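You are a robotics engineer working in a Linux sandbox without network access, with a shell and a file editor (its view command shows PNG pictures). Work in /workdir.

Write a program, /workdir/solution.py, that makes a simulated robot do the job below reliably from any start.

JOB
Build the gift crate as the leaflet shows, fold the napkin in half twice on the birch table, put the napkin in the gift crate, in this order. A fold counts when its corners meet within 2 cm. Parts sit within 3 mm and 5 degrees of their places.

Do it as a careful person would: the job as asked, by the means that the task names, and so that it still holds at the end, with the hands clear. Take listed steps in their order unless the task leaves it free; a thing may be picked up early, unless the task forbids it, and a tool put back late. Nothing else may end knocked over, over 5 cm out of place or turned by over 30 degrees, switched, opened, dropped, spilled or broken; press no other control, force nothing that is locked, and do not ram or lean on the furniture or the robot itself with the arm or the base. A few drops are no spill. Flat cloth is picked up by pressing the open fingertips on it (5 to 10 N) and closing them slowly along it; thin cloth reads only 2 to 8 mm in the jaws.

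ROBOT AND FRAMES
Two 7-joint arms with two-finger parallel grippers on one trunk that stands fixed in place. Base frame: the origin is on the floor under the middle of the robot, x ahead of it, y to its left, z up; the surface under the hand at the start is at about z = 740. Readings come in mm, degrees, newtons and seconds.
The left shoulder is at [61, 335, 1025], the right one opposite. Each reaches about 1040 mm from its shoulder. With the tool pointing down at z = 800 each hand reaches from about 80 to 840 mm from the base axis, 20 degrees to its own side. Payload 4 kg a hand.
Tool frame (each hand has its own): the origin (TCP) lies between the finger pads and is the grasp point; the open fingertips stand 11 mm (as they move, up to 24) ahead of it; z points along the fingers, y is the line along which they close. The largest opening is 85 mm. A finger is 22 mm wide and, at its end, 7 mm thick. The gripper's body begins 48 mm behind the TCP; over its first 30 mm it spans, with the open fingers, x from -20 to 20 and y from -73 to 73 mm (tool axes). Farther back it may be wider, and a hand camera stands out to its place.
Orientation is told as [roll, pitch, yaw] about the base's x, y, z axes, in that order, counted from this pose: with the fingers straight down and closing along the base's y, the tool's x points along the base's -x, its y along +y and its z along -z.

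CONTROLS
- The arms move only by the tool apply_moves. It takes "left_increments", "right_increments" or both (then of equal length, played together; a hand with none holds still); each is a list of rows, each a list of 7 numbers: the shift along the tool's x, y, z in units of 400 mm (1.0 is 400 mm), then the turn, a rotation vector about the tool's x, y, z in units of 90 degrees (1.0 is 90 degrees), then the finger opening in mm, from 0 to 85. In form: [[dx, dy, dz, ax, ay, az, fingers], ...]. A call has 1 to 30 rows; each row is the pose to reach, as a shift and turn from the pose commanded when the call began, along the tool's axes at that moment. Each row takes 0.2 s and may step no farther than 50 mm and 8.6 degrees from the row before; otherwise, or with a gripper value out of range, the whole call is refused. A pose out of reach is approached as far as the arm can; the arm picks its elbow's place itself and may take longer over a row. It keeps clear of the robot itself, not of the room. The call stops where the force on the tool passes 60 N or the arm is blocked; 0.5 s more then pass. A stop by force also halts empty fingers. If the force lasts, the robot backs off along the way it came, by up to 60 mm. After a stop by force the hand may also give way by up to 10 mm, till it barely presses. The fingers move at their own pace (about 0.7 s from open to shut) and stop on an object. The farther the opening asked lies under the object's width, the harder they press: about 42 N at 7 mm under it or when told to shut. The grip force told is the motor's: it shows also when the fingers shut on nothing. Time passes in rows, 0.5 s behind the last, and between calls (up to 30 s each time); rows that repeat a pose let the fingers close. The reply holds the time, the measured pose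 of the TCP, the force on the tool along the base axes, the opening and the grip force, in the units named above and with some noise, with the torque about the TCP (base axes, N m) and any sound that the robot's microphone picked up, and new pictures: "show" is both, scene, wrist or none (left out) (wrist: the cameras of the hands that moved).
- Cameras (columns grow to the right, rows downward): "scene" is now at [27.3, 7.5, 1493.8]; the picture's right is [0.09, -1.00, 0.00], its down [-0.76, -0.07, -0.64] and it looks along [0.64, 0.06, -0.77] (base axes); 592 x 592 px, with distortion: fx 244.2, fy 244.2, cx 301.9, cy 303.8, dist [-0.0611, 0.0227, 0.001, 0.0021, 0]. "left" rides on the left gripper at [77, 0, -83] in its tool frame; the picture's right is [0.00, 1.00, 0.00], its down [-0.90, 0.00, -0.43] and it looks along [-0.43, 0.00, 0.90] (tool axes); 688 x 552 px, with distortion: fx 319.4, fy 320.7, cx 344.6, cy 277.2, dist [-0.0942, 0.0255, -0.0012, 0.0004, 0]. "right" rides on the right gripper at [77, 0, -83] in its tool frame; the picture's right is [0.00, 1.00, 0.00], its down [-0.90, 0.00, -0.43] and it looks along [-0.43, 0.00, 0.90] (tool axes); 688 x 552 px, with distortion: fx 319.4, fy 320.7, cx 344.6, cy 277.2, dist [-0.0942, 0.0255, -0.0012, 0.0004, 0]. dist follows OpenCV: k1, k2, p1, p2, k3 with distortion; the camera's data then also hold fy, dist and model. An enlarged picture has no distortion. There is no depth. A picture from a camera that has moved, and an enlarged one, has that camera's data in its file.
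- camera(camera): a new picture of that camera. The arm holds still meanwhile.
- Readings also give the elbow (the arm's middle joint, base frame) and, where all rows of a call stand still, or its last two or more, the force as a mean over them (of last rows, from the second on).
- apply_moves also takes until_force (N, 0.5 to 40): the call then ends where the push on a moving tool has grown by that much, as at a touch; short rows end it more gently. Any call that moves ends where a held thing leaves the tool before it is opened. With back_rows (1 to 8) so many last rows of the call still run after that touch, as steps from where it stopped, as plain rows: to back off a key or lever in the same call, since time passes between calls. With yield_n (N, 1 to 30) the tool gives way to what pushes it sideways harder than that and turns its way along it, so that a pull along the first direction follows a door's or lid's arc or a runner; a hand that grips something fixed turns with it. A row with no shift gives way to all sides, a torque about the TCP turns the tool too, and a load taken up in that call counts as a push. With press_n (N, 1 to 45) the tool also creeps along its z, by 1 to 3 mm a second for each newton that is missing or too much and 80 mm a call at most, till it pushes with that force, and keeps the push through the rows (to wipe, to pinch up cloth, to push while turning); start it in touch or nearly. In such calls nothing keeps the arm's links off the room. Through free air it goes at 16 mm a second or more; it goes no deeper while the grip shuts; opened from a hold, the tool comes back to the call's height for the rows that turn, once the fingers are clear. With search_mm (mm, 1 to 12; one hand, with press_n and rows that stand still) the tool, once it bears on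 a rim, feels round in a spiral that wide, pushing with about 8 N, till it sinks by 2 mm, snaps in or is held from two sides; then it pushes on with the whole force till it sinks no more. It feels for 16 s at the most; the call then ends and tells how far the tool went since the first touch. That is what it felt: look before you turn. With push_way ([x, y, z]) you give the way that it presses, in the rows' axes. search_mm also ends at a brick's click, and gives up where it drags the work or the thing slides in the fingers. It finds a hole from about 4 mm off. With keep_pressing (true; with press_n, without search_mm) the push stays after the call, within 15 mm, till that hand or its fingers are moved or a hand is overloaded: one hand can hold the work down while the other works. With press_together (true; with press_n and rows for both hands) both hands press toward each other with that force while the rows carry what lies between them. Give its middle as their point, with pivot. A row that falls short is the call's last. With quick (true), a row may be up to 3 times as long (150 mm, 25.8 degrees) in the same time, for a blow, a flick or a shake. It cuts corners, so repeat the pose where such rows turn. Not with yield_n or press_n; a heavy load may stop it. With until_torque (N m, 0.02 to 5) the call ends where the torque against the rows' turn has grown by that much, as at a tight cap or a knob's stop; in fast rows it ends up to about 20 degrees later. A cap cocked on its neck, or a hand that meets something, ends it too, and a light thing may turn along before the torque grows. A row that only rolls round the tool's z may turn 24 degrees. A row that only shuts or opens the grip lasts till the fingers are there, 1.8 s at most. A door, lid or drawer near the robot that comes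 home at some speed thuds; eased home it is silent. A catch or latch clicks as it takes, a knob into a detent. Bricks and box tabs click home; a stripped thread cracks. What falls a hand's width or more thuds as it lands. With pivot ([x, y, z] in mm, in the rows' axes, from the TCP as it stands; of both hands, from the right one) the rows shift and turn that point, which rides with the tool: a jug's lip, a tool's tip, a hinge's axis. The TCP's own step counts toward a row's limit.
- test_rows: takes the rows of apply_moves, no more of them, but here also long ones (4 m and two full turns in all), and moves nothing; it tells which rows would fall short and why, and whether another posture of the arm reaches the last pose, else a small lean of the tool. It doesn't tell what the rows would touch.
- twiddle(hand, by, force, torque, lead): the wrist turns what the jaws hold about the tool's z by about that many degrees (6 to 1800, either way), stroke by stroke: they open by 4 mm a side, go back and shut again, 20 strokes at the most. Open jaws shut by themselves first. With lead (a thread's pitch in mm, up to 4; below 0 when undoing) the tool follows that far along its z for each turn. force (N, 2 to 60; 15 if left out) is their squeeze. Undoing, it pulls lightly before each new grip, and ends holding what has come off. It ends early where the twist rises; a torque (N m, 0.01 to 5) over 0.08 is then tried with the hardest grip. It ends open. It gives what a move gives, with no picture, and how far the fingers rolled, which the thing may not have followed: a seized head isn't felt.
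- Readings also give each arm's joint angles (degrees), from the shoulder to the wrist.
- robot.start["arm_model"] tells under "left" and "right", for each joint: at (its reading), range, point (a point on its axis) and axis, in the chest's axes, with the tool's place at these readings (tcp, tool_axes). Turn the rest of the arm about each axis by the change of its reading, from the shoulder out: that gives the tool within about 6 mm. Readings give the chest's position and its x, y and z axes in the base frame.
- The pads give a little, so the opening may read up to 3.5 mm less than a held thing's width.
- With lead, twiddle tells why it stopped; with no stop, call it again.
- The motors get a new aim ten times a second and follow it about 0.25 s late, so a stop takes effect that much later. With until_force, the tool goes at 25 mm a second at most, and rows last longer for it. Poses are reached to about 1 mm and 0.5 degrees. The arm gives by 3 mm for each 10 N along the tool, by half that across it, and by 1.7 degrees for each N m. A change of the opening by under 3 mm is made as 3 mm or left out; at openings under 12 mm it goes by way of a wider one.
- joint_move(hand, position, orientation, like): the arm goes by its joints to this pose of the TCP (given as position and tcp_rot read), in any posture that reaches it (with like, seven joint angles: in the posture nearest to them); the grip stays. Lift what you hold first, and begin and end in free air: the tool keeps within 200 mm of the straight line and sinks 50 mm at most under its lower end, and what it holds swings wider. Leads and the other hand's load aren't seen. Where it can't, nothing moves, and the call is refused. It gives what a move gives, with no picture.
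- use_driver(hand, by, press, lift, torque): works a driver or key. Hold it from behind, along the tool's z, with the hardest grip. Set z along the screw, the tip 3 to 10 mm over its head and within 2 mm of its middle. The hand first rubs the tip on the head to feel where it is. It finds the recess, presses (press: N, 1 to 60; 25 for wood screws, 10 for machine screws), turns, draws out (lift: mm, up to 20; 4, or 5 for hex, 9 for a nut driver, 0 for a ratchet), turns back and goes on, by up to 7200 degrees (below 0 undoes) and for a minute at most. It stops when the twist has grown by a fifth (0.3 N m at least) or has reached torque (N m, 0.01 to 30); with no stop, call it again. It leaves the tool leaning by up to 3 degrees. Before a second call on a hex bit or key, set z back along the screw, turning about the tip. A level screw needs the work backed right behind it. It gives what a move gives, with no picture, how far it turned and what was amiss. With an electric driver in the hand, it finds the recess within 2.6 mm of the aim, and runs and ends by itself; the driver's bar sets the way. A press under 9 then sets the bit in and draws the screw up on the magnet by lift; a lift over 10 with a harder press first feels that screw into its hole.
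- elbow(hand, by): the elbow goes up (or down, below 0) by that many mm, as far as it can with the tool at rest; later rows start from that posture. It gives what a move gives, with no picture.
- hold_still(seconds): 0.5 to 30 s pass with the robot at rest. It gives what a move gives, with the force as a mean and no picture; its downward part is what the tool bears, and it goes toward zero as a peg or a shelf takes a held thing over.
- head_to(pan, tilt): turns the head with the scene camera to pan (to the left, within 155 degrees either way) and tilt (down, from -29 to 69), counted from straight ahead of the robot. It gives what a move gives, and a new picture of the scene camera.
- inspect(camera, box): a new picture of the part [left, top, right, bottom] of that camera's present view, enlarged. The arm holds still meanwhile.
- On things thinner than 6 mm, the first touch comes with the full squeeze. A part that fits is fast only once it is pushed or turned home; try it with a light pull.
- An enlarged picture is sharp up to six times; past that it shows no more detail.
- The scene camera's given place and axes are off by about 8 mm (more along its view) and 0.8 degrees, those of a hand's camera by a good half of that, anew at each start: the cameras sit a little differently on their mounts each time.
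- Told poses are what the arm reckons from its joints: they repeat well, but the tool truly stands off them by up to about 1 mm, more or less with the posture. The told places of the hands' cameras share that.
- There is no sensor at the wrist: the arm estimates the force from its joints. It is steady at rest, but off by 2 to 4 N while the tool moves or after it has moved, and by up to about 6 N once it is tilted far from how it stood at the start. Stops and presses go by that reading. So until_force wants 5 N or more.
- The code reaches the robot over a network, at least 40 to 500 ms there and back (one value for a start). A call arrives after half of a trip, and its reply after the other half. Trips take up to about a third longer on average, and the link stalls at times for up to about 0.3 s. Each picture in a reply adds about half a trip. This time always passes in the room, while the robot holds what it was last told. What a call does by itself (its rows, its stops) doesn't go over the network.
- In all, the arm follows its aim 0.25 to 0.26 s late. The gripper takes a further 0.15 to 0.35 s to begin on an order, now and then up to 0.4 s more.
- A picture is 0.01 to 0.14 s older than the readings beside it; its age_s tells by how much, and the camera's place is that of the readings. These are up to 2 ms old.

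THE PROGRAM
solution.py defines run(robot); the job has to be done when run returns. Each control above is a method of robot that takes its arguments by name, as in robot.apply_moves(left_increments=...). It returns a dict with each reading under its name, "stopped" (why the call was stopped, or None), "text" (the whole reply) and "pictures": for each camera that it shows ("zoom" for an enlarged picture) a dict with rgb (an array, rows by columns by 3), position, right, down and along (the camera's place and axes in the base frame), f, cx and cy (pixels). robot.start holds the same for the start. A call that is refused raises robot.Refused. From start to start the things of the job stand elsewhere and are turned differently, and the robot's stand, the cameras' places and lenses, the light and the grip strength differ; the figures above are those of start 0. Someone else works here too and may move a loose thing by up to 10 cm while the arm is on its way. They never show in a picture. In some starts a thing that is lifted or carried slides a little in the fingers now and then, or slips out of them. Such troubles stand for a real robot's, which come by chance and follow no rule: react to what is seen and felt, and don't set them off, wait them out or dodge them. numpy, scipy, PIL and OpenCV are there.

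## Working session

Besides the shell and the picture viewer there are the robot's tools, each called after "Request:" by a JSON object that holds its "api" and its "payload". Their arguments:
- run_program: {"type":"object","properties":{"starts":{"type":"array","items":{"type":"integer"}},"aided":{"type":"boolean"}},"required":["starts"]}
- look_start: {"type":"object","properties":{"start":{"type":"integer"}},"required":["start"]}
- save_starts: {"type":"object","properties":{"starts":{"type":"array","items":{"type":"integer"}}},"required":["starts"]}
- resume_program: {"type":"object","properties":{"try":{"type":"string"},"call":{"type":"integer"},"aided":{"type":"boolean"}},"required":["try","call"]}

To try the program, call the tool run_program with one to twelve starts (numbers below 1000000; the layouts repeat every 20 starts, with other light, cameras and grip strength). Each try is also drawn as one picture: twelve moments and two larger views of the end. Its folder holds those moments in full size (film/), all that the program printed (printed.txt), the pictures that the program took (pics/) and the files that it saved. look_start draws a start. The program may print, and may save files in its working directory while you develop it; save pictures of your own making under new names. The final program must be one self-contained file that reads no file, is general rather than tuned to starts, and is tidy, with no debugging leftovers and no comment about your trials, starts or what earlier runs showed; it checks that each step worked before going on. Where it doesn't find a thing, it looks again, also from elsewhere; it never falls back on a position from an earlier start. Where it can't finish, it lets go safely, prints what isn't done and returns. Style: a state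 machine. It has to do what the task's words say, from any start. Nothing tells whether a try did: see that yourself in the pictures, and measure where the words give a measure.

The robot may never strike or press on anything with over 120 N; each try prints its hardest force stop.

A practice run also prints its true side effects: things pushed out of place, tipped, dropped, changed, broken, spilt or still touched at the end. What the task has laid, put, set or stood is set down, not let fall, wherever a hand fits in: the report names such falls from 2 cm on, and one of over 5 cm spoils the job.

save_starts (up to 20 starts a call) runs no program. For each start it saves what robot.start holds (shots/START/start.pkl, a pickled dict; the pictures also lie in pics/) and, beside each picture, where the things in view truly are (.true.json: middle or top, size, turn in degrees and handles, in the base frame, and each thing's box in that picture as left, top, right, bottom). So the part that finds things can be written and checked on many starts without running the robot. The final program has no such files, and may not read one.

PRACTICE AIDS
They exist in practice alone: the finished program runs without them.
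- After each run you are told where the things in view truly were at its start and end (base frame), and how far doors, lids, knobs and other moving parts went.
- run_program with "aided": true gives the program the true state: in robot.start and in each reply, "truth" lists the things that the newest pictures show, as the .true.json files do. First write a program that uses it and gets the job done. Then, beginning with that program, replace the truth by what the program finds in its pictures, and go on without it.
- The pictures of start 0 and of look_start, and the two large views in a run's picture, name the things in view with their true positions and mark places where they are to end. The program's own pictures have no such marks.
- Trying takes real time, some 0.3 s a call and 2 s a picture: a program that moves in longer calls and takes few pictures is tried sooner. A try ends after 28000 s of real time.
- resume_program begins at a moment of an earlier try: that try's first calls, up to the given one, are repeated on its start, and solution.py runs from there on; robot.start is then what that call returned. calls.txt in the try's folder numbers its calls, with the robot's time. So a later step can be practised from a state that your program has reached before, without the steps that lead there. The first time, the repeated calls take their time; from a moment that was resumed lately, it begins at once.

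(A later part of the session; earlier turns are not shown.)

```bash
cd /workdir && cat dev/lib51.py && echo ------- && cat dev/lib50.py && echo ------- && cat dev/util.py && echo ------ && cat dev/e48.py && echo ----- && cat dev/var dev/rs dev/mk dev/sh dev/mark
```

```text
def resumed(body):
    def run(robot):
        w,f=restore(robot); f.fold_lane=max(w.crate.pegs()[:,1].max()+205,230)
        try: body(w,f,robot)
        except (Interrupted,Trouble) as e:
            dbg('int',e); [dbg('int',st(h)) for h in f.hands]
            for h in f.hands: dbg('int',[l for l in h.reply['text'].split('\n') if 'row' in l])
    return run
def plough(f,edge_points,outward,turns,leans,inset=30,margin=10,roll=3,press=7,stages=(0.6,0.3)):
    """still finger's face inset from the edge points; the other comes from outside"""
    opening=inset+margin; yaw=yaw_of(edge_points[0]-edge_points[1]); poses=[]
    base=nearest_turn(yaw_of(outward)+90,yaw,180)
    for hand,p,own,lean in zip(f.hands,edge_points,turns,leans):
        mid=p-outward*(inset-opening/2)
        pos,axes=f.on_table(hand,mid,base+own,lean,opening)
        axes=turn(np.cross(UP,outward),roll)@axes
        poses.append((at_height(mid,f.work.table_z)-axes[:,2]*fingertip_reach(opening),axes))
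    f.hover(poses,opening); f.touch_down(poses,14)
    widths=[opening]
    for stage in stages:
        widths+=[*np.linspace(widths[-1],max(opening*stage,12),6)[1:]]; widths+=widths[-1:]*3
    rows={h.side+'_increments':[] for h in f.hands}
    for hand,width in itertools.product(f.hands,widths+[12.0]+[0.0]*5):
        hand.opening=width
        rows[hand.side+'_increments'].append(hand.row((hand.position-outward*(opening-max(width,5))/2,hand.axes)))
    reply=f.work.robot.apply_moves(**rows,press_n=press)
    for h in f.hands: h.note(reply)
    dbg('plough',[h.width for h in f.hands],[h.tip.round(1) for h in f.hands],tc(f.work.robot))
    f.carry=Carry(*f.hands)
def tilt(carry,angle):
    carry.own_axes=[turn([1,0,0],angle)@a for a in carry.own_axes]
def pat(f,hand,points,yaw=90,force=8):
    for p in points:
        pose=hand.within_reach(at_height(p,f.work.table_z),tool_axes(yaw))
        if dist(hand.tip[:2],p[:2])>60 or hand.opening: f.travel(hand,raised(pose,40),0)
        else: hand.go(raised(pose,30))
        hand.go(raised(pose,12)); hand.feel(*raised(pose,-8),force); hand.go(raised(pose,30))
def transfer(f,robot,inset=30):
    C=corners(robot); cloth=f.survey(at_height(C.mean(0)+[75,-70,0],740),200,5); ahead,aside=cloth.ahead,cloth.aside
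    x=C[:,0]; F=np.array([(x.min()+x.max())/2,np.median(C[:,1])-16,743])
    P=cloth.border(cloth.border(cloth.middle-ahead*55,-aside)+aside*15,-ahead,8)-ahead*4
    dbg('ends',F,P)
    plough(f,[F,P],-ahead,(180,-180),(14,-5),inset=inset); c=f.carry; crate=f.work.crate
    c.go((c.middle+ahead*10+UP*30,),(c.middle+ahead*80+UP*120,),(c.middle+ahead*100+UP*185,)); spy(robot,c.middle-UP*60,50)
    yaw=nearest_turn(crate.yaw,0,90)
    def stop(a,h): return crate.middle+heading(yaw)*a+UP*h, yaw*0.7+90
    c.go((at_height(c.middle,crate.middle[2]+200),),stop(60,200),step=18)
    c.go(stop(72,140)); spy(robot,c.middle-UP*60,50)
    c.go(stop(55,112),stop(10,75),stop(-35,35),stop(-50,7)); dbg('down',tc(robot))
    f.let_go(); dbg('IN',tc(robot),crate.middle,yaw)
    f.travel(f.right,(f.over_table(400,crate.middle[1]-330,320),tool_axes(-90)),60); f.look_at(crate.middle,0,160)
def zfold(f,robot,inset=30,peak=130,short=4):
    cloth=f.survey(f.from_edge(190,f.fold_lane,0),260,3); ahead,aside=cloth.ahead,cloth.aside
    C=corners(robot)
    far_r=cloth.border(cloth.border(cloth.middle-aside*125,ahead)-ahead*14,-aside,8)
    near_r=np.array([max(C[1,0],C[2,0])+12,(C[1,1]+C[2,1])/2,743]); dx=near_r[0]-(C[1,0]+C[2,0])/2
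    plough(f,[far_r,near_r],-aside,(180,0),(4,6),inset=inset); c=f.carry
    x=c.middle[0]; H=f.fold_lane-150
    def at(y,h): return (f.over_table(x,y,h),)
    y0=c.middle[1]
    c.go(at(y0+10,30),at(y0+80,140),at(y0+160,260),at(y0+160,310),step=18); c.go((at(H,310)[0],0),step=18)
    c.go(at(H,298),at(H+30,275),at(H+110,205),at(H+250,110)); spy(robot,c.middle-[0,100,100],60)
    C=corners(robot); E=(C[0]+C[3])/2; dbg('laid',tc(robot))
    c.go(at(E[1]+157,peak)); f.left.look(); f.right.look(); C=corners(robot); E=(C[0]+C[3])/2
    x=E[0]+dx+c.span/2
    c.go(at(E[1]+131,peak-8),at(E[1]+78,75)); f.left.look(); f.right.look()
    c.go(at(E[1]+44,35),at(E[1]+inset-short,8)); dbg('over',tc(robot))
    f.let_go(); dbg('left',tc(robot))
    f.survey(c.middle+[0,50,0],200,5); mark(robot,'quarter')
def transfer2(f,robot,inset=30):
    C=corners(robot); cloth=f.survey(at_height(C.mean(0)+[75,70,0],740),200,5); ahead,aside=cloth.ahead,cloth.aside
    x=C[:,0]; F=np.array([(x.min()+x.max())/2,np.median(C[:,1])+15,743])
    P=cloth.border(cloth.border(cloth.middle-ahead*55,aside)-aside*13,-ahead,8)-ahead*4
    dbg('ends',F,P)
    plough(f,[P,F],-ahead,(180,-180),(12,-5),inset=inset); c=f.carry; crate=f.work.crate
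    c.go((c.middle+ahead*10+UP*30,),(c.middle+ahead*80+UP*120,),(c.middle+ahead*100+UP*200,))
    yaw=nearest_turn(crate.yaw,0,90)
    def stop(a,h): return crate.middle+heading(yaw)*a+UP*h, yaw*0.7+90
    c.go((at_height(c.middle,crate.middle[2]+200),),stop(60,200),step=18)
    c.go(stop(72,140),stop(55,112),stop(10,75),stop(-35,35),stop(-50,7)); dbg('down',tc(robot))
    f.let_go(); dbg('IN',tc(robot),crate.middle,yaw)
    f.travel(f.right,(f.over_table(400,crate.middle[1]-330,320),tool_axes(-90)),60); f.look_at(crate.middle,0,160)
def hang2(f,robot,out=9,opening=50,press=7,leans=(4,-2),lane=290,inset=11,stretch=2):
    cloth = f.survey(f.from_edge(190, f.fold_lane, 0), 260, 3); ahead, aside = cloth.ahead, cloth.aside
    rough = cloth.border(np.nanmean(cloth.fields[:, 3:5].mean(1), 0), ahead)
    shift = cloth.to_hem(aside) * STRIPE / 2
    at_crease, at_hem = (cloth.stripe(rough - ahead * back, aside) + shift for back in (18, HALF_SIDE - 30))
    at_crease = cloth.border(at_crease, ahead) - ahead * inset
    upper = cloth.stripe(at_hem - ahead * 19 + aside * 15, ahead, 10) - aside * 15 - ahead * STRIPE / 2
    dbg('half','crease',at_crease+ahead*inset,'upper',upper,'strip',round((upper-cloth.border(at_hem,-ahead))@ahead,1))
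    mark(robot,'half')
    if not f.pinch(cloth,[at_crease,upper-ahead*out],Pinch(opening,press,(180,-180),leans)): raise Trouble('missed')
    c=f.carry
    c.go((c.middle + UP * 20, c.yaw, c.span + stretch), (c.middle + UP * 185,))
    c.go((at_height(c.middle,925),45),(f.from_edge(-15,lane,185),90),step=18); spy(robot,c.middle-UP*60,55)
    c.go(*((f.from_edge(a,lane,h),) for a,h in ((-15,60),(25,25),(120,14),(200,6))))
    f.let_go(); dbg('QUARTER',tc(robot))
def transfer3(f,robot,inset=30,ends=(14,14),leans=(12,-5),roll=3,real=False):
    cloth=f.survey(f.carry.middle-[50,0,0],200,5); ahead,aside=cloth.ahead,cloth.aside; mark(robot,'quarter')
    inside=cloth.middle+ahead*50
    pts=[cloth.border(cloth.border(inside,way)-way*e,ahead,10) for way,e in zip((aside,-aside),ends)]
    plough(f,pts,ahead,(180,-180),leans,inset=inset,roll=roll); c=f.carry; crate=f.work.crate
    c.go((c.middle-ahead*10+UP*30,),(c.middle-ahead*70+UP*185,))
    if not real:
        lane=c.middle[1]; c.go((f.from_edge(-15,lane,185),90),step=18); spy(robot,c.middle-UP*60,55)
        c.go(*((f.from_edge(a,lane,h),) for a,h in ((-15,80),(24,40),(120,25),(200,6))))
    f.let_go(); dbg('IN',tc(robot)); f.survey(f.carry.middle-[50,0,0],200,5)
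def sideview(f,p,yaw,lean,d=60):
    L=f.left; ax=tool_axes(yaw,lean); pose=L.within_reach(at_height(p,f.work.table_z+15),ax,d)
    f.travel(L,pose,85); v=L.look(); L.look_closer(v,np.array([p]),90)
def plough1(f,hand,p,outward,yaw,inset=30,margin=10,roll=3,press=7,last=0.0):
    opening=inset+margin; mid=p-outward*(inset-opening/2)
    axes=turn(np.cross(UP,outward),roll)@tool_axes(nearest_turn(yaw_of(outward)+90,yaw,180))
    pose=(at_height(mid,f.work.table_z)-axes[:,2]*fingertip_reach(opening),axes)
    f.travel(hand,raised(pose,50),opening); hand.go(raised(pose,14)); hand.settle(*raised(pose,14)); hand.feel(*raised(pose,-8),5)
    rows=[]
    for width in [*np.linspace(opening,12,11),12,12]+[last]*5:
        hand.opening=float(width); rows.append(hand.row((hand.position-outward*(opening-max(width,5))/2,hand.axes)))
    hand.note(f.work.robot.apply_moves(**{hand.side+'_increments':rows},press_n=press)); dbg('plough1',hand.width,tc(f.work.robot))
def longpat(f,hand,p,yaw,secs,opening=0,force=10):
    pose=hand.within_reach(at_height(p,f.work.table_z),tool_axes(yaw))
    f.travel(hand,raised(pose,40),opening); hand.go(raised(pose,10)); hand.feel(*raised(pose,-8),force)
    dbg('pressing',tc(f.work.robot)); f.work.robot.hold_still(seconds=secs); hand.go(raised(pose,40)); dbg('pat',secs,tc(f.work.robot))
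def to_half(w,f,skew=(0,0)):
    real=f.pinch
    def pinch(cloth,points,kind,*a):
        if kind is ONE_LAYER: points=[p+cloth.ahead*s for p,s in zip(points,skew)]
        return real(cloth,points,kind,*a)
    f.pinch=pinch; done=[]
    f.pinch_half=lambda: done.append(1)
    f.get_to_know(); f.fold_lane=max(w.crate.pegs()[:,1].max()+225,230)
    drive(w,f.draw_out)
    if not done: raise Trouble('no half')
def fold2(f,robot,inset=30,near=12,height=8,over=0,peak=130):
    cloth=f.survey(f.from_edge(190,f.fold_lane,0),260,3); ahead,aside=cloth.ahead,cloth.aside; mark(robot,'half')
    C=corners(robot); dbg('HALF',tl(),(C[0]-C[3])[:2],(C[1]-C[2])[:2])
    def far_end(s): return cloth.border(cloth.border(cloth.middle+aside*s*125,ahead)-ahead*14,aside*s,8)
    R=(C[1]+C[2])/2; Lf=(C[0]+C[3])/2; dx=max(C[1,0],C[2,0])+near-R[0]
    near_r=at_height(R+ahead*dx,743); near_l=at_height(Lf+ahead*dx,743); far_r,far_l=far_end(-1),far_end(1)+aside*6
    span=dist(far_r,near_r); extra=max(0,122-span)*0.3
    plough(f,[far_r,near_r],-aside,(180,0),(4+extra,6+extra),inset=inset); c=f.carry
    yaw1=yaw_of(far_l-near_l); a=c.middle.copy(); b=near_l+heading(yaw1)*c.span/2-aside*(inset-4-over); peak+=30-inset
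    def at(s,h): return at_height(a+(b-a)*s,740+h), c.yaw+(yaw1-c.yaw)*s
    c.go(at(0.04,30),at(0.25,90),at(0.5,peak),at(0.6,peak-8),at(0.8,75),at(0.93,max(35,height+10)),at(1,height)); dbg('over',tc(robot))
    for h in f.hands: h.opening=36
    command_all({h:[h.pose]*3 for h in f.hands})
    go_together(f.hands,[[h.within_reach(h.tip+aside*25+UP*25,h.axes) for h in f.hands]],10)
    f.withdraw(); dbg('QUARTER',tc(robot))
def transfer4(f,robot,inset=30,ends=(18,14),leans=(12,-5),roll=3):
    cloth=f.survey(f.carry.middle-[0,50,0],200,5); ahead,aside=cloth.ahead,cloth.aside; mark(robot,'quarter')
    inside=cloth.middle+ahead*50
    pts=[cloth.border(cloth.border(inside,way)-way*e,ahead,10) for way,e in zip((aside,-aside),ends)]
    plough(f,pts,ahead,(180,-180),leans,inset=inset,roll=roll); c=f.carry
    c.go((c.middle-ahead*10+UP*30,),(c.middle-ahead*70+UP*185,))
    lane=300; c.go((f.from_edge(-15,lane,185),90),step=18); spy(robot,c.middle-UP*60,55)
    c.go(*((f.from_edge(a,lane,h),) for a,h in ((-15,80),(24,40),(120,25),(200,6))))
    f.let_go(); dbg('IN',tc(robot)); f.survey(f.carry.middle-[50,0,0],200,5)
-------
def calibrate_on_pegs(views, crate, built=0):
    """A camera's mount error, from pictures of a crate whose pose is about known, and the pegs' fit in the poorest."""
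    values = np.zeros(10)
    for reach in (14, 4, 2):
        seen = [fit_crate([view], crate, built, reach, range(4)) for view in views]
        pixels = [view.project(found.pegs() + UP * PEG_HEIGHT) for view, (found, _) in zip(views, seen)]

        def errors(values):
            tips = Crate(crate.middle + values[6:9], crate.yaw + values[9]).pegs() + UP * PEG_HEIGHT
            for view in views:
                view.set_mount(values[:6])
            missed = [view.project(tips) - found for view, found in zip(views, pixels)]
            return np.concatenate([np.ravel(missed), values / [10, 10, 10, 1, 1, 1, 4, 4, 3, 1]])

        values = optimize.least_squares(errors, values, loss="cauchy", f_scale=reach / 2).x
        dbg('pegs', values, np.std(errors(values)[:-10]))
    return values[:6], min(fits.mean() for _, fits in seen)


-------
def thing(r,name):
    for t in r.get('truth',[]):
        if t['name']==name and 'centre' in t: return t
def nap(r):
    t=thing(r,'napkin')
    return None if t is None else (np.array(t['own_corners']).astype(int).tolist(),t['top_z'],t['lies_open'])
def dbg(*a):
    with open('log.txt','a') as f: print(*a,file=f)
def st(h): return f"t={h.reply['time_s']} {h.side} p={h.position} rot={h.reply[h.side+'_tcp_rot']} F={h.reply[h.side+'_ft_force']} w={h.width} q={np.round(h.joints).astype(int).tolist()} stop={h.stopped and h.stopped[:90]}"
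np.set_printoptions(precision=2,suppress=True,linewidth=200)
def tc(robot):
    if 'truth' not in robot.start: return ''
    _seen(robot.camera(camera='scene')); return tl()
LAST={}
def _seen(r):
    LAST['r']=r; return r
def tl():
    t=thing(LAST['r'],'napkin')
    if t is None: return 'unseen'
    C=np.array(t['own_corners']); return f"T{C.round().astype(int).tolist()} d03={dist(C[0],C[3]):.0f} d12={dist(C[1],C[2]):.0f} all={max(dist(a,b) for a in C for b in C):.0f}"
def drive(work,state):
    try:
        while state:
            work.visits[state.__name__] += 1
            if work.visits[state.__name__] > 8: raise Trouble(f"{state.__name__} keeps failing")
            try:
                dbg('-', state.__name__); state = state()
            except Interrupted as why:
                dbg('INTERRUPTED', why); state = state.__self__.recover
    except Trouble as trouble:
        dbg('TROUBLE',trouble)
def restore(robot,built=0):
    w=Work(robot); w.built=built
    c=thing(robot.camera(camera='scene'),'gift crate')
    S=min(SAVED,key=lambda s:dist(s['crate'][0][:2],c['centre'][:2])) if c else SAVED[0]
    w.crate=Crate(*S['crate']); w.stand=Stand(*S['stand']); f=Folder(w)
    if S['mount']:
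        w.left.mount=np.array(S['mount']); w.left.cast=np.array(S['cast']); f.near_edge,f.left_edge,f.lane=S['edges']; f.tray=Tray(*S['tray'])
        w.right.mount=np.array(S['mountR']); w.right.cast=np.array(S['castR']); dbg('mount',w.right.mount,w.right.cast)
        dbg('mount L',w.left.mount); dbg('cast',w.left.cast); dbg('edges',*S['edges']); dbg('tray',f.tray.middle,f.tray.yaw)
    return w,f
def spy(robot,P,half=90):
    v=View(robot.camera(camera='scene')['pictures']['scene'])
    u,w=v.project(np.array(P,float)); u=np.clip(u,half,592-half); w=np.clip(w,half,592-half)
    robot.inspect(camera='scene',box=[int(u-half),int(w-half),int(u+half),int(w+half)])
def shake(carry,v,n=2,hold=2):
    rows=[]
    for k in range(n):
        for sg in (1,-1): rows+=[carry.poses(carry.stop+np.r_[np.array(v)*sg,0,0,0])]*hold
    rows+=[carry.poses(carry.stop)]*4
    s=command_all(dict(zip(carry.hands,zip(*rows))),quick=True); dbg('shake',v,hold,s,[h.width for h in carry.hands],tc(carry.hands[0].robot))
def corners(robot): return np.array(thing(robot.camera(camera='scene'),'napkin')['own_corners'],float)
def unpinch(f,hands,opening,press=5):
    rows=[[0.0]*6+[float(x)] for x in (0,0,*np.arange(12,opening+1,3),opening,opening)]
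    r=f.work.robot.apply_moves(**{h.side+'_increments':rows for h in hands},**({'press_n':press} if press else {}))
    for h in hands: h.note(r); h.opening=opening
def mark(robot,name): dbg('MARK',name,robot.hold_still(seconds=0.5)['time_s'])
------
@scratch
def run(w,f,robot):
    k=[0,2,3,5,6,7,9,10,11,12,14,16].index(w.layout)
    V=[dict(inset=30,over=4),dict(inset=22,over=2),dict(inset=16),dict(inset=30,height=25),dict(inset=22,height=20),dict(inset=22,near=30,over=2)][k//2]
    skew=[(0,0),(1,-3.5)][k%2]; T=[30,22,22,30][k%4]
    dbg('VAR',w.layout,V,skew,T)
    to_half(w,f,skew); fold2(f,robot,**V); transfer4(f,robot,inset=T)
-----
# usage: var eN "python assignments" ; builds solution from libs + dev/eN.py
cd /workdir; (cat dev/layouts.py dev/lib38.py $(ls dev/lib5*.py 2>/dev/null) dev/$1.py; echo "$2") > dev/evar.py; bash dev/mk evar
# usage: rs eN runs "assignments"
cd /workdir; (cat dev/layouts.py dev/lib38.py $(ls dev/lib5*.py) dev/$1.py; echo "$3") > dev/evar.py; bash dev/mk evar $2
# usage: mk eN [run to restore from]
cd /workdir; cat src/*.py dev/util.py dev/$1.py > solution.py
if [ -n "$2" ]; then python3 - $2 >> solution.py <<'F'
import sys
exec(open('dev/off.py').read())
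out={}
for r in sys.argv[1].split(','):
    s=run_start(r); c=tcrate(s); k=tstand(s); L=open(f'runs/{r}/log.txt').read()
    e=re.search(r'edges (.*)',L); t=re.search(r'tray \[(.*?)\] (\S+)',L)
    out[r]=dict(mountR=run_mount(r).tolist(),castR=[float(x) for x in re.findall(r'\[([^\]]*)\]',[l for l in L.split('\n') if l.startswith('mount [')][0])[-1].split()] if '\nmount [' in '\n'+L else [0.05,-0.1],crate=(c.middle.tolist(),c.yaw),stand=(k.corner.tolist(),yaw_of(k.axes[:,0])),mount=logvec(r,'mount L').tolist() if 'mount L' in L else None,cast=logvec(r,'cast').tolist() if e else None,
      edges=[float(x) for x in e.group(1).split()] if e else None,tray=([float(x) for x in t.group(1).split()],float(t.group(2))) if t else None)
print('SAVED=',list(out.values()))
F
fi
python3 -c "import solution"
# usage: sh run# [regex of lines]; compact log
cd /workdir; for d in runs/$(printf %03d $1)_*; do echo "## $d"; grep -E "^(${2:-.})" $d/log.txt | sed 's/array//g; s/  */ /g; s/\.0\b//g; s/, /,/g; s/\. *\([], ]\)/\1/g; s/[()]//g; s/,74[0-4]\]/]/g; s/\],\[/|/g; s/\[\[/[/g; s/\]\]/]/g' | cut -c1-${3:-170}; tail -2 $d/printed.txt; done
cd /workdir; for d in runs/$(printf %03d $1)_*; do echo -n "$d: "; grep MARK $d/log.txt | while read a n t; do echo -n "$n=$(awk -v t=$t '$2+0<=t+0.051 {c=$1} END {print c}' $d/calls.txt) "; done; echo; done
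```

```bash
cd /workdir && cat src/d_cloth.py && cat src/f_build.py
```

```text
# ---------------------------------------------------------------- seeing the napkin

FIELD, STRIPE = 32.5, 7.5       # the check has 8 by 8 yellow fields and white stripes; two stripes are hems
HALF_SIDE = 152.0               # of the napkin as it lies on the table
TRAY_SIZE, TRAY_HEIGHT = np.array([170.0, 200.0]), 16.0


def yellow(view, points):
    """How surely (0 to 1) the points show the napkin's yellow fields."""
    red, blue = view.tints(points)
    return ramp(blue, -0.38, -0.6) * ramp(red, 0.55, 0.45) * view.shows(points)


def table_edge(view, inside, outward, length):
    """How far outward from a point on the table its edge lies: the sharpest drop in brightness."""
    steps = np.arange(0, length, 1.0)
    points = inside + steps[:, None, None] * outward + np.arange(-70, 70, 4.0)[:, None] * np.cross(UP, outward)
    green = view.colours(points)[..., 1]
    drops = np.median((green[:-6] - green[6:]) * view.shows(points[6:]), 1)
    return float(steps[np.argmax(ndimage.gaussian_filter1d(drops, 1.5))] + 3)


class Tray:
    def __init__(self, middle, yaw):
        self.middle, self.yaw = np.array(middle, float), float(yaw)

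    def gap_to(self, points):
        """From the rim outward; below 0 inside."""
        beyond = abs((np.asarray(points) - self.middle) @ turn(UP, self.yaw))[..., :2] - TRAY_SIZE / 2
        return np.linalg.norm(np.maximum(beyond, 0), axis=-1) + np.minimum(beyond.max(-1), 0)


def find_tray(view, about, reach):
    """The tray, full or empty, by its rim against the wood, and the fit (up to 1)."""
    grid = Grid(about - reach - 150, about + reach + 150, about[2], 1.5)
    blue = view.tints(grid.points)[1]
    wood = ramp(blue, -0.06, -0.16) * ramp(blue, -0.62, -0.5) * view.shows(grid.points)
    other = (1 - wood) * view.shows(grid.points)
    shares = np.linspace(-0.8, 0.8, 14)[:, None]
    near = np.linalg.norm(grid.points - about, axis=-1) <= reach
    best = (-1.0, None)
    for yaw in np.arange(-45, 45, 1.5):
        outward = np.repeat([heading(yaw + side)[:2] for side in range(0, 360, 90)], len(shares), 0)
        rim = (outward @ turn(UP, yaw)[:2, :2] + np.tile(shares, (4, 1)) * (outward @ turn(UP, yaw - 90)[:2, :2]))
        rim = rim * TRAY_SIZE / 2 @ turn(UP, -yaw)[:2, :2]
        fits = near * (slid_mean(other, (rim - 2.5 * outward) / grid.step)
                       + slid_mean(wood, (rim + 3.5 * outward) / grid.step) - 1)
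        if fits.max() > best[0]:
            best = (float(fits.max()), Tray(grid.point(peak(fits)), yaw))
    return best[1], best[0]


class Cloth:
    """The napkin in a picture, taken to lie level. The outline runs round its yellow fields."""

    def __init__(self, view, grid, allowed):
        self.view, self.grid = view, grid
        self.yellow = yellow(view, grid.points) * allowed
        fields = ndimage.binary_opening(self.yellow > 0.5, iterations=2).astype(np.uint8)
        disc = cv2.getStructuringElement(cv2.MORPH_ELLIPSE, (int(24 / grid.step) | 1,) * 2)
        joined = cv2.morphologyEx(fields, cv2.MORPH_CLOSE, disc, borderValue=0)
        contours = cv2.findContours(joined, cv2.RETR_EXTERNAL, cv2.CHAIN_APPROX_NONE)[0]
        contour = max(contours, key=cv2.contourArea, default=np.zeros((1, 1, 2), np.int32))
        self.mask = cv2.fillPoly(np.zeros_like(fields), [contour], 1) > 0
        self.depth = (ndimage.distance_transform_edt(self.mask) - ndimage.distance_transform_edt(~self.mask)) * grid.step
        self.area = self.mask.sum() * grid.step ** 2
        self.middle = grid.points[self.mask].mean(0)
        self.yaw = self.weave()
        self.ahead, self.aside = heading(self.yaw), heading(self.yaw + 90)
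        _, _, boxes, middles = cv2.connectedComponentsWithStats(fields * self.mask, connectivity=4)
        sizes = boxes[:, cv2.CC_STAT_AREA] * (grid.step / FIELD) ** 2
        self.fields = self.lattice(grid.point(middles[(sizes > 0.5) & (sizes < 1.3), ::-1]))
        self.count = int(np.isfinite(self.fields[..., 0]).sum())

    def weave(self):
        """The yaw, within 45 degrees of 0, along which the stripes run."""
        along_x, along_y = np.gradient(ndimage.gaussian_filter(self.yellow, 2 / self.grid.step))
        slopes = (along_x + 1j * along_y)[self.mask]
        return float(np.degrees(np.angle((slopes ** 4 / (abs(slopes) ** 2 + 1e-9)).sum())) / 4)

    def lattice(self, middles):
        """The fields' middles in rows (away from the robot) and columns (to its left); NaN where none fits in."""
        best = {}
        for first in np.argsort(np.linalg.norm(middles - self.middle, axis=1))[:6]:
            found, queue = {(0, 0): first}, [(0, 0)]
            for row, column in queue:
                for more_rows, more_columns in ((1, 0), (-1, 0), (0, 1), (0, -1)):
                    cell = (row + more_rows, column + more_columns)
                    expected = middles[found[row, column]] + 38 * (more_rows * self.ahead + more_columns * self.aside)
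                    gaps = np.linalg.norm(middles - expected, axis=1)
                    if cell not in found and gaps.min() < 11 and gaps.argmin() not in found.values():
                        found[cell] = gaps.argmin()
                        queue.append(cell)
            best = max(best, found, key=len)
        fields = np.full((41, 41, 3), np.nan)
        for (row, column), k in best.items():
            fields[row + 20, column + 20] = middles[k]
        seen = np.isfinite(fields[..., 0])
        return fields[seen.sum(1) >= 3][:, seen.sum(0) >= 2]

    def farthest(self, yaw, inset, least_x=0.0):
        """Of the points that lie so far inside the outline, the farthest in a direction."""
        points = self.grid.points[self.depth >= min(inset, self.depth.max())]
        points = points[points[:, 0] >= min(least_x, points[:, 0].max())]
        return points[np.argmax(points @ heading(yaw))]

    def profile(self, image, point, way, steps, half_width):
        """An image's values along a strip, row by row."""
        aside = np.linspace(-half_width, half_width, 9)[:, None, None] * np.cross(UP, way)
        return self.grid.read(image.astype(np.float32), point + aside + steps[:, None] * way)

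    def border(self, point, outward, half_width=14.0):
        """Where the outline lies, seen from a point in the given direction."""
        steps = np.arange(-60, 340, 0.5)
        inside = self.profile(self.mask, point, outward, steps, half_width) > 0.5
        return point + outward * np.percentile(np.where(inside, steps, steps[0]).max(1), 65)

    def size(self, way):
        return dist(self.border(self.middle, way, 40), self.border(self.middle, -way, 40))

    def stripe(self, point, across, reach=19.0):
        """The middle of the white stripe that lies nearest to a point, across the given direction."""
        steps = np.arange(-reach - 6, reach + 6, 0.5)
        white = 1 - np.median(self.profile(self.yellow, point, across, steps, 11), 0)
        rough = steps[np.argmax(ndimage.gaussian_filter1d(white, 5) * (abs(steps) <= reach))]
        return point + across * np.average(steps, weights=white * (abs(steps - rough) < 7) + 1e-9)

    def to_hem(self, way):
        """Of a direction and its opposite, the one in which the napkin ends with a white stripe."""
        def whiteness(outward):
            starts = self.middle + np.linspace(-0.3, 0.3, 9)[:, None] * np.cross(UP, way) * self.size(np.cross(UP, way))
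            edges = np.array([self.border(start, outward, 5) for start in starts])
            return np.median(self.view.tints(edges + outward * 5)[1] - self.view.tints(edges + outward * 14)[1])

        dbg('hem', way, whiteness(way), whiteness(-way))
        return max((way, -way), key=whiteness)

    def still_shows_in(self, view):
        """Whether the napkin lies where it did, as far as another picture shows."""
        points, depth = self.grid.points[::3, ::3], self.depth[::3, ::3]
        brightness, blue = view.colours(points)[..., 0], view.tints(points)[1]
        clear = view.shows(points) & (unit(view.position - points)[..., 2] > 0.6) & (depth > -50)
        clear &= brightness > 0.45 * np.percentile(np.append(brightness[clear], 0), 90)
        wood = np.percentile(np.append(blue[clear & (depth < -14)], -0.2), 70)
        bare = ndimage.binary_opening(clear & (blue > wood - 0.07), np.ones((6, 6))) & (depth > 10)
        stray = ndimage.binary_opening(clear & (yellow(view, points) > 0.5), np.ones((3, 3))) & (depth < -14)
        dbg('still', bare.sum(), stray.sum())
        return bare.sum() + stray.sum() < 25


# ---------------------------------------------------------------- building the crate

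SLAT_OPENING = 26.0     # the open fingers fit between two slats in a row
GRIP_DEPTH = 7.5        # how far the fingertips reach down a slat's sides
GRIP_OFFSET = 18.0      # from the slat's middle toward the camera, which then sees a hole
CARRY_HEIGHT = 112.0    # of the TCP over the table: a held slat passes over the pegs

# Where the right hand looks for things from, as (x, y, height over the table); the first two mostly show all.
STATIONS = [(450, -380, 320), (430, -100, 320), (380, -560, 320), (620, -430, 330), (330, -200, 320), (420, 120, 320)]


def planned_hold(colour, offset, lean):
    """A slat in the tool's frame, gripped off its middle and with the hand leaning along it."""
    along, down = turn([0, 1, 0], lean)[:, [0, 2]].T
    middle = fingertip_reach(SLAT_WIDTH) * UP + down * (11 * abs(along[2]) - GRIP_DEPTH) - along * offset
    return Slat(colour, [middle + along * HOLE_SPAN / 2 * end for end in (-1, 1)])


def pose_for(slat, hold):
    """The tool's pose at which a slat held that way lies at the given place."""
    axes = slat.axes() @ hold.axes(-UP).T
    return slat.middle - axes @ hold.middle, axes


def raised(pose, by):
    return pose[0] + UP * by, pose[1]


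class Builder:
    """The states that build the crate with the right hand. Each returns the state that follows."""

    def __init__(self, work, then):
        self.work, self.hand, self.then = work, work.right, then
        self.step = 0           # slats in place
        self.loose = []         # slats seen lying about
        self.vacated = []       # level places from which slats were taken
        self.blocked = []       # points beside which the fingers did not get down
        self.slat = self.hold = self.grasp = self.place = None
        self.misses = 0

    @property
    def colour(self):
        return LEAFLET[self.step][0]

    def built(self):
        return [self.work.crate.place_of(step) for step in range(self.step)]

    def travel(self, pose, opening=None):
        balls = HAND_BALLS
        if self.hold:
            balls = np.vstack([balls, np.column_stack([np.linspace(*self.hold.holes, 7), np.full(7, 16.0)])])
        self.work.travel(self.hand, pose, self.work.table_z + CARRY_HEIGHT, opening, balls)

    def look_from(self, station):
        x, y, height = station
        self.travel((np.array([x, y, self.work.table_z + height], float), tool_axes(-90)), 85)
        return self.hand.look()

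    def note_slats(self, view):
        """Adds the slats in a view to those known; of two sightings the more complete one is kept."""
        grid = Grid((150, -750), (900, 350), self.work.table_z + 15, 2.5)
        for slat in find_slats(view, grid, self.built()):
            twins = [k for k in self.loose if k.colour == slat.colour and abs(k.along @ slat.along) > 0.98
                     and k.gap_to(slat.middle) < 10]
            if not twins or dist(*slat.holes) > dist(*twins[0].holes) + 8:
                self.loose = [k for k in self.loose if k not in twins] + [slat]

    def get_to_know(self):
        """Finds the slats, sets the hand's camera right by their holes, and finds the leaflet."""
        work, views = self.work, []
        self.loose = []
        for station in STATIONS:
            views.append(self.look_from(station))
            self.note_slats(views[-1])
            if len(views) >= 2 and len(self.loose) >= 6:
                stand, fit = find_stand(views, work.table_z)
                if fit > 0.5:
                    break
        else:
            raise Trouble("the slats or the leaflet were not found")
        work.stand, self.hand.cast = stand, colour_cast(views[1], stand)
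        middle = np.median([slat.middle for slat in self.loose], 0)
        for yaw, lean, shift in ((-90, 20, (20, 40, 125)), (-130, -22, (30, 0, 175)), (-180, 0, (0, 0, 145)),
                                 (-20, 0, (0, 0, 165)), (-90, 0, (20, 20, 145))):
            self.travel((middle + shift, tool_axes(yaw, lean)))
            views.append(self.hand.look())
        mount, holes = calibrate(views[-5:], self.loose)
        dbg('mount', mount, len(holes), np.median(holes[:, 2]), 'stand', work.stand.corner, fit, self.hand.cast)
        if len(holes) < 8:
            return self.get_to_know
        self.hand.mount = mount
        work.table_z = float(np.median(holes[:, 2])) - SLAT_HEIGHT - BOARD_HEIGHT
        self.loose = []
        for view in views[:-5]:
            view.set_mount(mount)
            view.cast = self.hand.cast
            self.note_slats(view)
        work.stand, _ = find_stand(views[:-5], work.table_z)
        work.locate_crate(self.hand, 0, views[1:2])
        return self.choose_slat

    def survey(self):
        """Looks for the loose slats anew."""
        self.hold, self.loose, self.blocked = None, [], []
        self.work.locate_crate(self.hand, self.step)
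        for station in STATIONS:
            self.note_slats(self.look_from(station))
            if len(self.loose) >= len(LEAFLET) - self.step and any(k.colour == self.colour for k in self.loose):
                break
        if not any(slat.colour == self.colour for slat in self.loose):
            raise Trouble(f"no loose {self.colour} slat was found")
        return self.choose_slat

    def best_grasp(self, slat, room=None):
        """The cheapest way to take a slat, as (cost, slat with its second hole on the camera's side, hold).

        room tells how much free room lies round points at the slat's level.
        """
        best = (np.inf, None, None)
        for way, offset, lean in itertools.product((slat, slat.reversed()),
                                                   (GRIP_OFFSET, 32, 0, -35, 60, -70, 85, -90, 110, -110),
                                                   (0, 12, -12, 20, -20, 28, -28, -36)):
            hold = planned_hold(slat.colour, offset, lean)
            position, axes = pose_for(way, hold)
            cost = abs(offset - GRIP_OFFSET) / 40 + abs(lean) / 10 + 4 * (not self.fit_to_place(hold))
            cost += abs(self.hand.wrist_yaw(axes) + 110) / 200
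            cost += sum(8 * max(0.0, 1 - dist(way.points(offset)[:2], spot[:2]) / 130) for spot in self.blocked)
            tried = any(dist(way.points(offset)[:2], spot[:2]) < 25 for spot in self.blocked)
            if tried or cost >= best[0] or not self.hand.reaches(position, axes):
                continue
            cost += max(0.0, 14 - self.work.stand.gap_to_hand(position, axes)) * 1.5
            if self.work.crate.covers(position + axes @ [77, 0, -83], 35) and lean > 12:
                cost += 6
            if room:
                fingers = way.points(offset + np.array([-11, 0, 11])[:, None], [-20, -13, 13, 20])
                cost += max(0.0, 3 - room(fingers).min()) * 3
            if cost < best[0]:
                best = (cost, way, hold)
        return best

    @staticmethod
    def fit_to_place(hold):
        """Whether a slat held this way can be measured and threaded onto the pegs."""
        return 5 < -hold.middle[0] < 55 and abs(hold.along[2]) < 0.16 and hold.middle[2] < 26

    def choose_slat(self):
        """Chooses the easiest slat of the colour that the leaflet asks for next."""
        fitting = [slat for slat in self.loose if slat.colour == self.colour]
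        if not fitting:
            return self.survey
        middle = np.median([slat.middle for slat in self.loose], 0)
        plans = [(self.best_grasp(slat), slat) for slat in fitting]
        (cost, way, _), chosen = min(plans, key=lambda plan: plan[0][0] + dist(plan[1].middle, middle) / 200)
        if way is None:
            raise Trouble("a slat lies out of reach")
        self.loose.remove(chosen)
        self.slat = way
        return self.inspect_slat

    def look_at_slat(self, aside, height):
        """A picture from above the slat, as low as the arm and the leaflet allow, and the slat in it."""
        axes = tool_axes(yaw_of(self.slat.along) + 180)
        shifts = [aside, -aside, aside / 2, -aside / 2, 0.0]
        for z, shift in itertools.product(self.slat.middle[2] + height + np.arange(0, 200, 20), shifts):
            position = at_height(self.slat.points(0.0, shift * np.sign(self.slat.axes()[0, 1] + 1e-6)), z)
            if self.hand.reaches(position, axes) and self.work.stand.gap_to_hand(position, axes) > 18:
                break
        self.travel((position, axes), 80)
        view = self.hand.look()
        grid = Grid(self.slat.middle - 190, self.slat.middle + 190, self.slat.middle[2], 1.5)
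        near = [slat for slat in find_slats(view, grid, self.built(), [self.colour])
                if self.slat.gap_to(slat.holes).mean() < 20]
        seen = min(near, key=lambda slat: self.slat.gap_to(slat.holes).mean(), default=None)
        if seen and dist(seen.middle, self.slat.middle) > 10:
            self.slat, self.blocked = seen if seen.along @ self.slat.along > 0 else seen.reversed(), []
        return view, seen

    def inspect_slat(self):
        """Measures the chosen slat from two sides and plans the grasp."""
        tries = self.work.visits["inspect_slat"]
        sightings = [self.look_at_slat(55 * (-1) ** tries, 145), self.look_at_slat(0, 100 + 10 * tries)]
        slat = all(rough for _, rough in sightings) and measure_slat(sightings)
        if not slat:
            dbg('not measured', [r and r.holes for _, r in sightings])
            return self.survey
        view = sightings[1][0]
        grid = Grid(slat.middle - 150, slat.middle + 150, slat.middle[2], 1.0)
        taken = np.maximum(paint(view, grid.points, "purple"), paint(view, grid.points, "orange")) > 0.5
        taken = ndimage.binary_opening(taken & (slat.gap_to(grid.points) > 2.5), iterations=2)
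        taken[0, 0] = True
        room = ndimage.distance_transform_edt(~taken)
        cost, self.slat, self.grasp = self.best_grasp(slat, lambda points: grid.read(room, points))
        if self.slat is None:
            raise Trouble("a slat lies out of reach")
        dbg('slat', self.colour, self.slat.holes.ravel(), 'cost', cost, 'hold', self.grasp.middle, self.grasp.along)
        return self.take_slat

    def take_slat(self):
        hand, pose = self.hand, pose_for(self.slat, self.grasp)
        self.travel(raised(pose, 45), SLAT_OPENING)
        hand.go(raised(pose, 16), step=20)
        hand.settle(*raised(pose, 16))
        hand.feel(*pose)
        dbg('down', pose[0], st(hand))
        if hand.position[2] > pose[0][2] + 3.5:
            self.blocked.append(hand.position + hand.axes[:, 2] * fingertip_reach(SLAT_OPENING))
            hand.go(raised(pose, 45))
            return self.inspect_slat
        hand.grip(0)
        dbg('grip', st(hand))
        if not 7 < hand.width < SLAT_WIDTH + 2.5:
            hand.grip(SLAT_OPENING)
            hand.go(raised(pose, 45))
            return self.survey
        if abs(self.slat.along[2]) < 0.01 and not self.work.crate.covers(self.slat.holes).any():
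            self.vacated.append(self.slat)
        self.hold, self.blocked = self.grasp, []
        hand.go(raised(pose, 25), step=12)
        return self.aim_slat if self.fit_to_place(self.hold) else self.regrip_slat

    def check_hold(self, view):
        """Measures how the slat lies in the fingers. Tells whether it is fit to be threaded."""
        if self.hand.width < 7:
            raise Interrupted("the slat has left the fingers")
        self.hold, whole = see_held_slat(view, self.hand.pose, self.hold) or (self.hold, False)
        dbg('held', self.hold.middle, self.hold.along * 100, whole)
        return whole and self.fit_to_place(self.hold)

    def regrip_slat(self):
        """Sets the slat down where another has lain, to take it again in the usual way."""
        hand = self.hand
        if abs(self.hold.along[2]) < 0.16:
            self.check_hold(hand.look())
        spots = [way for spot in self.vacated for way in (spot, spot.reversed())
                 if all(other.gap_to(np.linspace(*spot.holes, 20)).min() > 14 for other in self.loose)
                 and hand.reaches(*pose_for(way, self.hold))
                 and self.work.stand.gap_to_hand(*pose_for(way, self.hold)) > 14]
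        if not spots:
            raise Trouble("there is no place to set a slat down")
        spot = min(spots, key=lambda way: self.best_grasp(way)[0] + dist(pose_for(way, self.hold)[1], hand.axes) / 5)
        pose = pose_for(spot, self.hold)
        self.travel(raised(pose, 45))
        hand.go(raised(pose, 14), step=20)
        hand.feel(*raised(pose, -4))
        dbg('set down', pose[0], st(hand))
        hand.grip(SLAT_OPENING)
        self.hold = None
        hand.go(raised(pose, 45), step=20)
        self.vacated = [other for other in self.vacated if dist(other.middle, spot.middle) > 1]
        self.slat = self.best_grasp(spot)[1]
        return self.inspect_slat

    def aim_slat(self):
        """Measures the slat and the pegs in one picture, from over the crate's middle."""
        work, hand = self.work, self.hand
        side = work.crate.place_of(self.step)
        way = min((side, side.reversed()), key=lambda way: abs(hand.wrist_yaw(pose_for(way, self.hold)[1]) + 135))
        over_middle = Slat(self.colour, way.holes - way.middle + at_height(work.crate.middle, work.table_z + 98))
        position, axes = pose_for(over_middle, planned_hold(self.colour, 0, 0))
        self.travel((position + axes[:, 0] * GRIP_OFFSET, axes))
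        view = hand.look()
        if not self.check_hold(view):
            return self.regrip_slat
        near = [k for k, peg in enumerate(work.crate.pegs()) if (peg - work.crate.middle) @ way.along > 0]
        if not work.measure_crate(hand, view, work.crate, self.step, 4, near):
            work.locate_crate(hand, self.step)
            if dist(work.crate.place_of(self.step).holes, side.holes) > 6:
                return self.aim_slat
        self.place = work.crate.place_of(self.step)
        if self.place.along @ way.along < 0:
            self.place = self.place.reversed()
        return self.thread_slat

    def thread_slat(self):
        """Lowers the slat until the pegs' tips stand in its holes, and checks that they do."""
        hand, crate = self.hand, self.work.crate
        position, axes = pose_for(self.place, self.hold)
        if self.misses > 1:
            position = position + heading(110 * self.misses) * 1.5
        on_tips = crate.middle[2] + PEG_HEIGHT + SLAT_HEIGHT - self.place.middle[2]
        above = raised((position, axes), on_tips + 6)
        hand.go((at_height(position, max(hand.position[2], above[0][2])), axes), above, step=25)
        hand.settle(*above)
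        dbg('hover', hand.position - above[0], np.degrees(Rotation.from_matrix(axes @ hand.axes.T).as_rotvec()))
        before = self.hold
        hand.feel(*raised((position, axes), on_tips - 11))
        dbg('thread', hand.position - position, on_tips, st(hand))
        view = hand.look()
        fit_to_go_on = self.check_hold(view)
        height = hand.position[2] - position[2]
        peg = at_height(self.place.holes[1], crate.middle[2])
        in_hole = peg_in_hole(view, peg, self.place.middle[2] + height)
        dbg('in hole', in_hole)
        if fit_to_go_on and height < on_tips - 6 and abs(self.hold.along[2] - before.along[2]) < 0.045 and in_hole > 0.1:
            return self.seat_slat
        self.misses += 1
        hand.go(raised((position, axes), on_tips + 25), step=10)
        return self.aim_slat

    def seat_slat(self):
        """Lowers the slat along the pegs until it rests, and lets go."""
        hand = self.hand
        seat = at_height(hand.position, pose_for(self.place, self.hold)[0][2])
        for _ in range(3):
            hand.feel(seat - UP * 2, hand.axes, 7, 3.5)
            dbg('seat', hand.position - seat, st(hand))
            if hand.position[2] < seat[2] + 2.5:
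                break
        hand.grip(SLAT_OPENING)
        self.hold = None
        hand.go(raised(hand.pose, 20), step=10)
        return self.check_slat

    def check_slat(self):
        """Looks at the crate from above: every slat so far has to sit in its place."""
        work = self.work
        view = work.locate_crate(self.hand, self.step + 1)
        if not slat_sits(view, work.crate.place_of(self.step)):
            dbg('does not sit')
            return self.survey
        self.step, self.misses = self.step + 1, 0
        work.note_progress(f"{self.step} of {len(LEAFLET)} slats are in place")
        return self.choose_slat if self.step < len(LEAFLET) else self.then

    def recover(self):
        """After a stopped move: carries on with the slat if it is still held, else looks round."""
        self.hand.rise(self.hand.position[2] + 30)
        if self.hold and self.hand.width > 7:
            return self.aim_slat if self.fit_to_place(self.hold) else self.regrip_slat
        return self.survey if self.work.crate else self.get_to_know
```

```bash
cd /workdir && grep -l "tilt(" dev/e*.py; grep -h "tilt(" dev/e4*.py | cut -c1-260; bash dev/sh 93 "VAR|HALF|plough|over|QUARTER" 200 | head -70; cat dev/lib38.py; cat dev/layouts.py | cut -c1-250
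```

```text
dev/e20.py
dev/evar.py
## runs/093_start160
VAR 0 {'inset': 30,'over': 4} 0,0 30
HALF T[381,459|374,142|379,144|379,456] d03=4 d12=5 all=317 [2 3] [-5 -2]
plough [4.1,3.6] [515.9,163.4,741.7|394,172,742.2] T[379,457|378,171,746|385,172,746|379,456] d03=2 d12=7 all=286
over T[379,467|377,433,751|384,433,752|380,464] d03=4 d12=7 all=36
QUARTER T[375,457|377,457,758|384,446,753|377,454] d03=4 d12=14 all=18
plough [2.8,3.6] [498.6,421.2,744.3|496.2,333.6,744.9] T[377,463|378,463,757|386,454,753|378,460] d03=3 d12=13 all=17
## runs/093_start162
VAR 2 {'inset': 30,'over': 4} 1,-3.5 22
HALF T[327,486|322,168|324,165|326,484] d03=3 d12=4 all=321 [1 2] [-2 3]
plough [3.6,3.6] [465.8,189.8|338.7,195.7] T[328,486|326,195|332,195|326,483] d03=4 d12=6 all=291
over T[329,492|329,463,750|335,464,750|328,487] d03=5 d12=6 all=30
QUARTER T[323,480|326,475,756|332,466,756|322,474] d03=6 d12=11 all=22
plough [16,13.6] [461.9,461.7,744.6|462.4,359.2,745.1] T[325,479|328,475,756|338,466,757|324,474] d03=5 d12=13 all=24
## runs/093_start163
VAR 3 {'inset': 22,'over': 2} 0,0 22
HALF T[332,390|327,71|350,61|331,377] d03=13 d12=25 all=329 [ 1 13] [-23 10]
plough [3.2,2.3] [463,90,742.6|363.9,87.3,743.7] T[336,386|330,84,759|353,87|335,374] d03=12 d12=30 all=303
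over T[341,396|321,368,762|345,366,745|339,384] d03=13 d12=29 all=39
QUARTER T[340,396|325,400|347,378,757|338,384] d03=12 d12=35 all=35
plough [6.8,2.9] [468.9,363.9,743.5|458.3,254.3,743.1] T[340,396|325,400|351,370,760|338,384] d03=12 d12=44 all=44
## runs/093_start165
VAR 5 {'inset': 22,'over': 2} 1,-3.5 30
## runs/093_start166
VAR 6 {'inset': 16} 0,0 30
HALF T[332,395|323,81|326,78|329,392] d03=4 d12=4 all=317 [3 3] [-3 3]
plough [2,1.7] [461.8,85.4,742.2|339.2,94.8,745.2] T[334,394|332,95|328,81|331,390] d03=5 d12=15 all=313
over T[333,394|337,381,745|473,247,753|331,390] d03=5 d12=191 all=203
QUARTER T[331,393|334,381,749|471,239,750|329,388] d03=5 d12=197 all=208
plough [4.3,3.3] [454.8,362.6|449.5,254,743.4] T[331,393|332,380,748|451,238,764|329,388] d03=5 d12=186 all=197
## runs/093_start167
VAR 7 {'inset': 16} 1,-3.5 22
HALF T[326,397,745|319,78|325,75|323,389] d03=9 d12=7 all=322 [3 8] [-6 3]
plough [5.3,6.1] [464.8,83.1,744.3|338.4,90.4,742.9] T[328,396,745|322,88|326,85|325,388] d03=9 d12=5 all=311
over T[327,396,745|326,379,754|362,297|324,388] d03=10 d12=90 all=105
QUARTER T[327,396,745|329,390,751|361,296|324,388] d03=9 d12=100 all=106
plough [3.4,2.3] [454.4,369.5,744.4|457.3,265.4,743.7] T[328,404,745|333,400,749|361,303|324,395] d03=11 d12=101 all=106
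## runs/093_start169
VAR 9 {'inset': 30,'height': 25} 0,0 22
HALF T[379,395|368,77|375,74|376,388] d03=8 d12=8 all=321 [3 7] [-7 3]
plough [3.3,3.6] [510.6,96.5,741.9|390.3,102.6,742.5] T[379,395|375,103|382,103|376,388] d03=8 d12=8 all=292
over T[379,397|376,365,765|384,365,763|376,389] d03=9 d12=8 all=40
QUARTER T[379,397|375,397,756|384,386,756|376,389] d03=9 d12=14 all=18
plough [2.3,3.6] [508.7,382,743.9|502,258.6,742.5] T[379,397|376,399,755|386,378,758|376,389] d03=9 d12=23 all=26
## runs/093_start170
VAR 10 {'inset': 30,'height': 25} 1,-3.5 30
HALF T[329,395|320,78|325,74|335,395] d03=6 d12=6 all=321 [-6 0] [-5 4]
plough [4.8,3.6] [463.9,96.5,741.8|339.7,103.8,741.9] T[329,394|324,103|330,104|334,394] d03=5 d12=6 all=291
over T[329,398|330,368,764|336,368,763|335,394] d03=7 d12=6 all=37
QUARTER T[329,398|334,401,757|336,388,757|334,394] d03=6 d12=13 all=20
plough [8.7,8] [458,377.7,743.4|447.4,258.2] T[330,398|335,403,757|336,386,756|335,394] d03=6 d12=17 all=20
## runs/093_start171
VAR 11 {'inset': 22,'height': 20} 0,0 30
HALF T[378,394|370,77|376,75|375,388] d03=7 d12=6 all=319 [3 6] [-6 2]
plough [10.4,12] [513.4,82.6,742.2|390.3,90.3,742.4] T[380,392|372,86|377,85|378,386] d03=7 d12=5 all=307
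## runs/093_start172
VAR 12 {'inset': 22,'height': 20} 1,-3.5 22
HALF T[378,397|369,78|376,76|377,391] d03=6 d12=7 all=321 [1 6] [-7 2]
plough [1.5,1.5] [515.1,89.7,741.4|391.1,97.8,742.7] T[374,392|374,98|385,96|377,390] d03=4 d12=12 all=296
over T[374,393|375,377,760|502,224|377,390] d03=4 d12=200 all=212
QUARTER T[374,393|375,383,757|502,224|377,390] d03=4 d12=204 all=212
plough [3,4.6] [519.6,356.2,744.9|490.4,239.7,741.8] T[375,396|376,385,757|491,226|379,393] d03=5 d12=197 all=206
## runs/093_start174
VAR 14 {'inset': 22,'near': 30,'over': 2} 0,0 22
HALF T[427,396|419,81|425,78|427,393] d03=3 d12=7 all=318 [0 3] [-6 3]
plough [3.5,2.3] [564.2,90.2,742.2|458.4,99.8,743.1] T[423,391|435,92,751|431,100|426,391] d03=3 d12=14 all=299
over T[422,398|437,367,754|435,376|425,396] d03=4 d12=14 all=36
QUARTER T[422,386|429,396,751|438,362,752|425,384] d03=4 d12=35 all=35
plough [3.5,4.3] [559,362,743.9|550.9,254.9,743.3] T[424,387|432,401,749|448,376,759|427,384] d03=4 d12=31 all=31
## runs/093_start176
def layout(robot):
    c=thing(robot.start,'gift crate') or thing(robot.camera(camera='scene'),'gift crate')
    return min(LAYOUTS,key=lambda s:dist(LAYOUTS[s]['crate'][0][:2],c['centre'][:2]))
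def quick(robot,fresh=True):
    w=Work(robot); w.built=0; L,R=w.left,w.right
    if fresh:
        L.rise(1060); L.go((np.array([400, 420, 1080.0]), tool_axes(40)))
        R.rise(1060); R.take_posture(np.array([450, -380, 1060.0]), -90)
    w.layout=layout(robot) if fresh else int(LAY); S=LAYOUTS[w.layout]; w.crate=Crate(*S['crate']); w.stand=Stand(*S['stand']); f=Folder(w)
    f.near_edge,f.left_edge=S['edges']; f.tray=Tray(*S['tray']); crate_end=w.crate.pegs()[:,1].max()+20; f.lane=max(crate_end+215,min(f.left_edge-285,335))
    if fresh: L.take_posture(f.over_table(430,300,320),90)
    return w,f
def scratch(body,fresh=True):
    def run(robot):
        w,f=quick(robot,fresh)
        try: body(w,f,robot)
        except (Interrupted,Trouble) as e:
            dbg('int',e); [dbg('int',st(h),h.reply[h.side+'_elbow']) for h in f.hands]
            for h in f.hands: dbg('int',[l for l in h.reply['text'].split('\n') if 'row' in l])
            for h in f.hands: h.look()
    return run
def snatch2(f,at,turned,opening,height,to):
    left=f.left; robot=f.work.robot
    ahead, aside = heading(f.tray.yaw), heading(f.tray.yaw + 90)
    crest = f.tray.middle + ahead * at[0] + aside * at[1]
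    axes = tool_axes(f.tray.yaw + turned)
    pose = left.within_reach(at_height(crest, f.work.table_z + height),axes)
    f.travel(left, raised(pose, 70), opening); left.go(pose, step=12); left.opening = 0.0
    left.note(robot.apply_moves(left_increments=[[0.0] * 6 + [float(w)] for w in (*range(opening-8,15,-8), 0, 0, 0)]))
    dbg('snatch',at,left.width,left.tip.round(),tc(robot))
    x=f.near_edge+to[0]; y=f.lane+to[1]
    f.pull(f.over_table(*crest[:2],45),f.over_table(*(crest-ahead*70)[:2],35),f.over_table(x,y,25),f.over_table(x,y,5))
    f.let_go(left,opening=40); dbg('pulled',x,y,tc(robot))
LAYOUTS={0: {'crate': ([453.0, -53.0, 751.0], -12.0), 'stand': ([628.3491589986261, -201.34494218417478, 740.0], -1.0), 'tray': ([671.4, 377.2, 756], -10.5), 'edges': (258.0, 635.0)}, 1: {'crate': ([400.0, -20.0, 751.0], 17.0), 'stand': ([572.3491589
```

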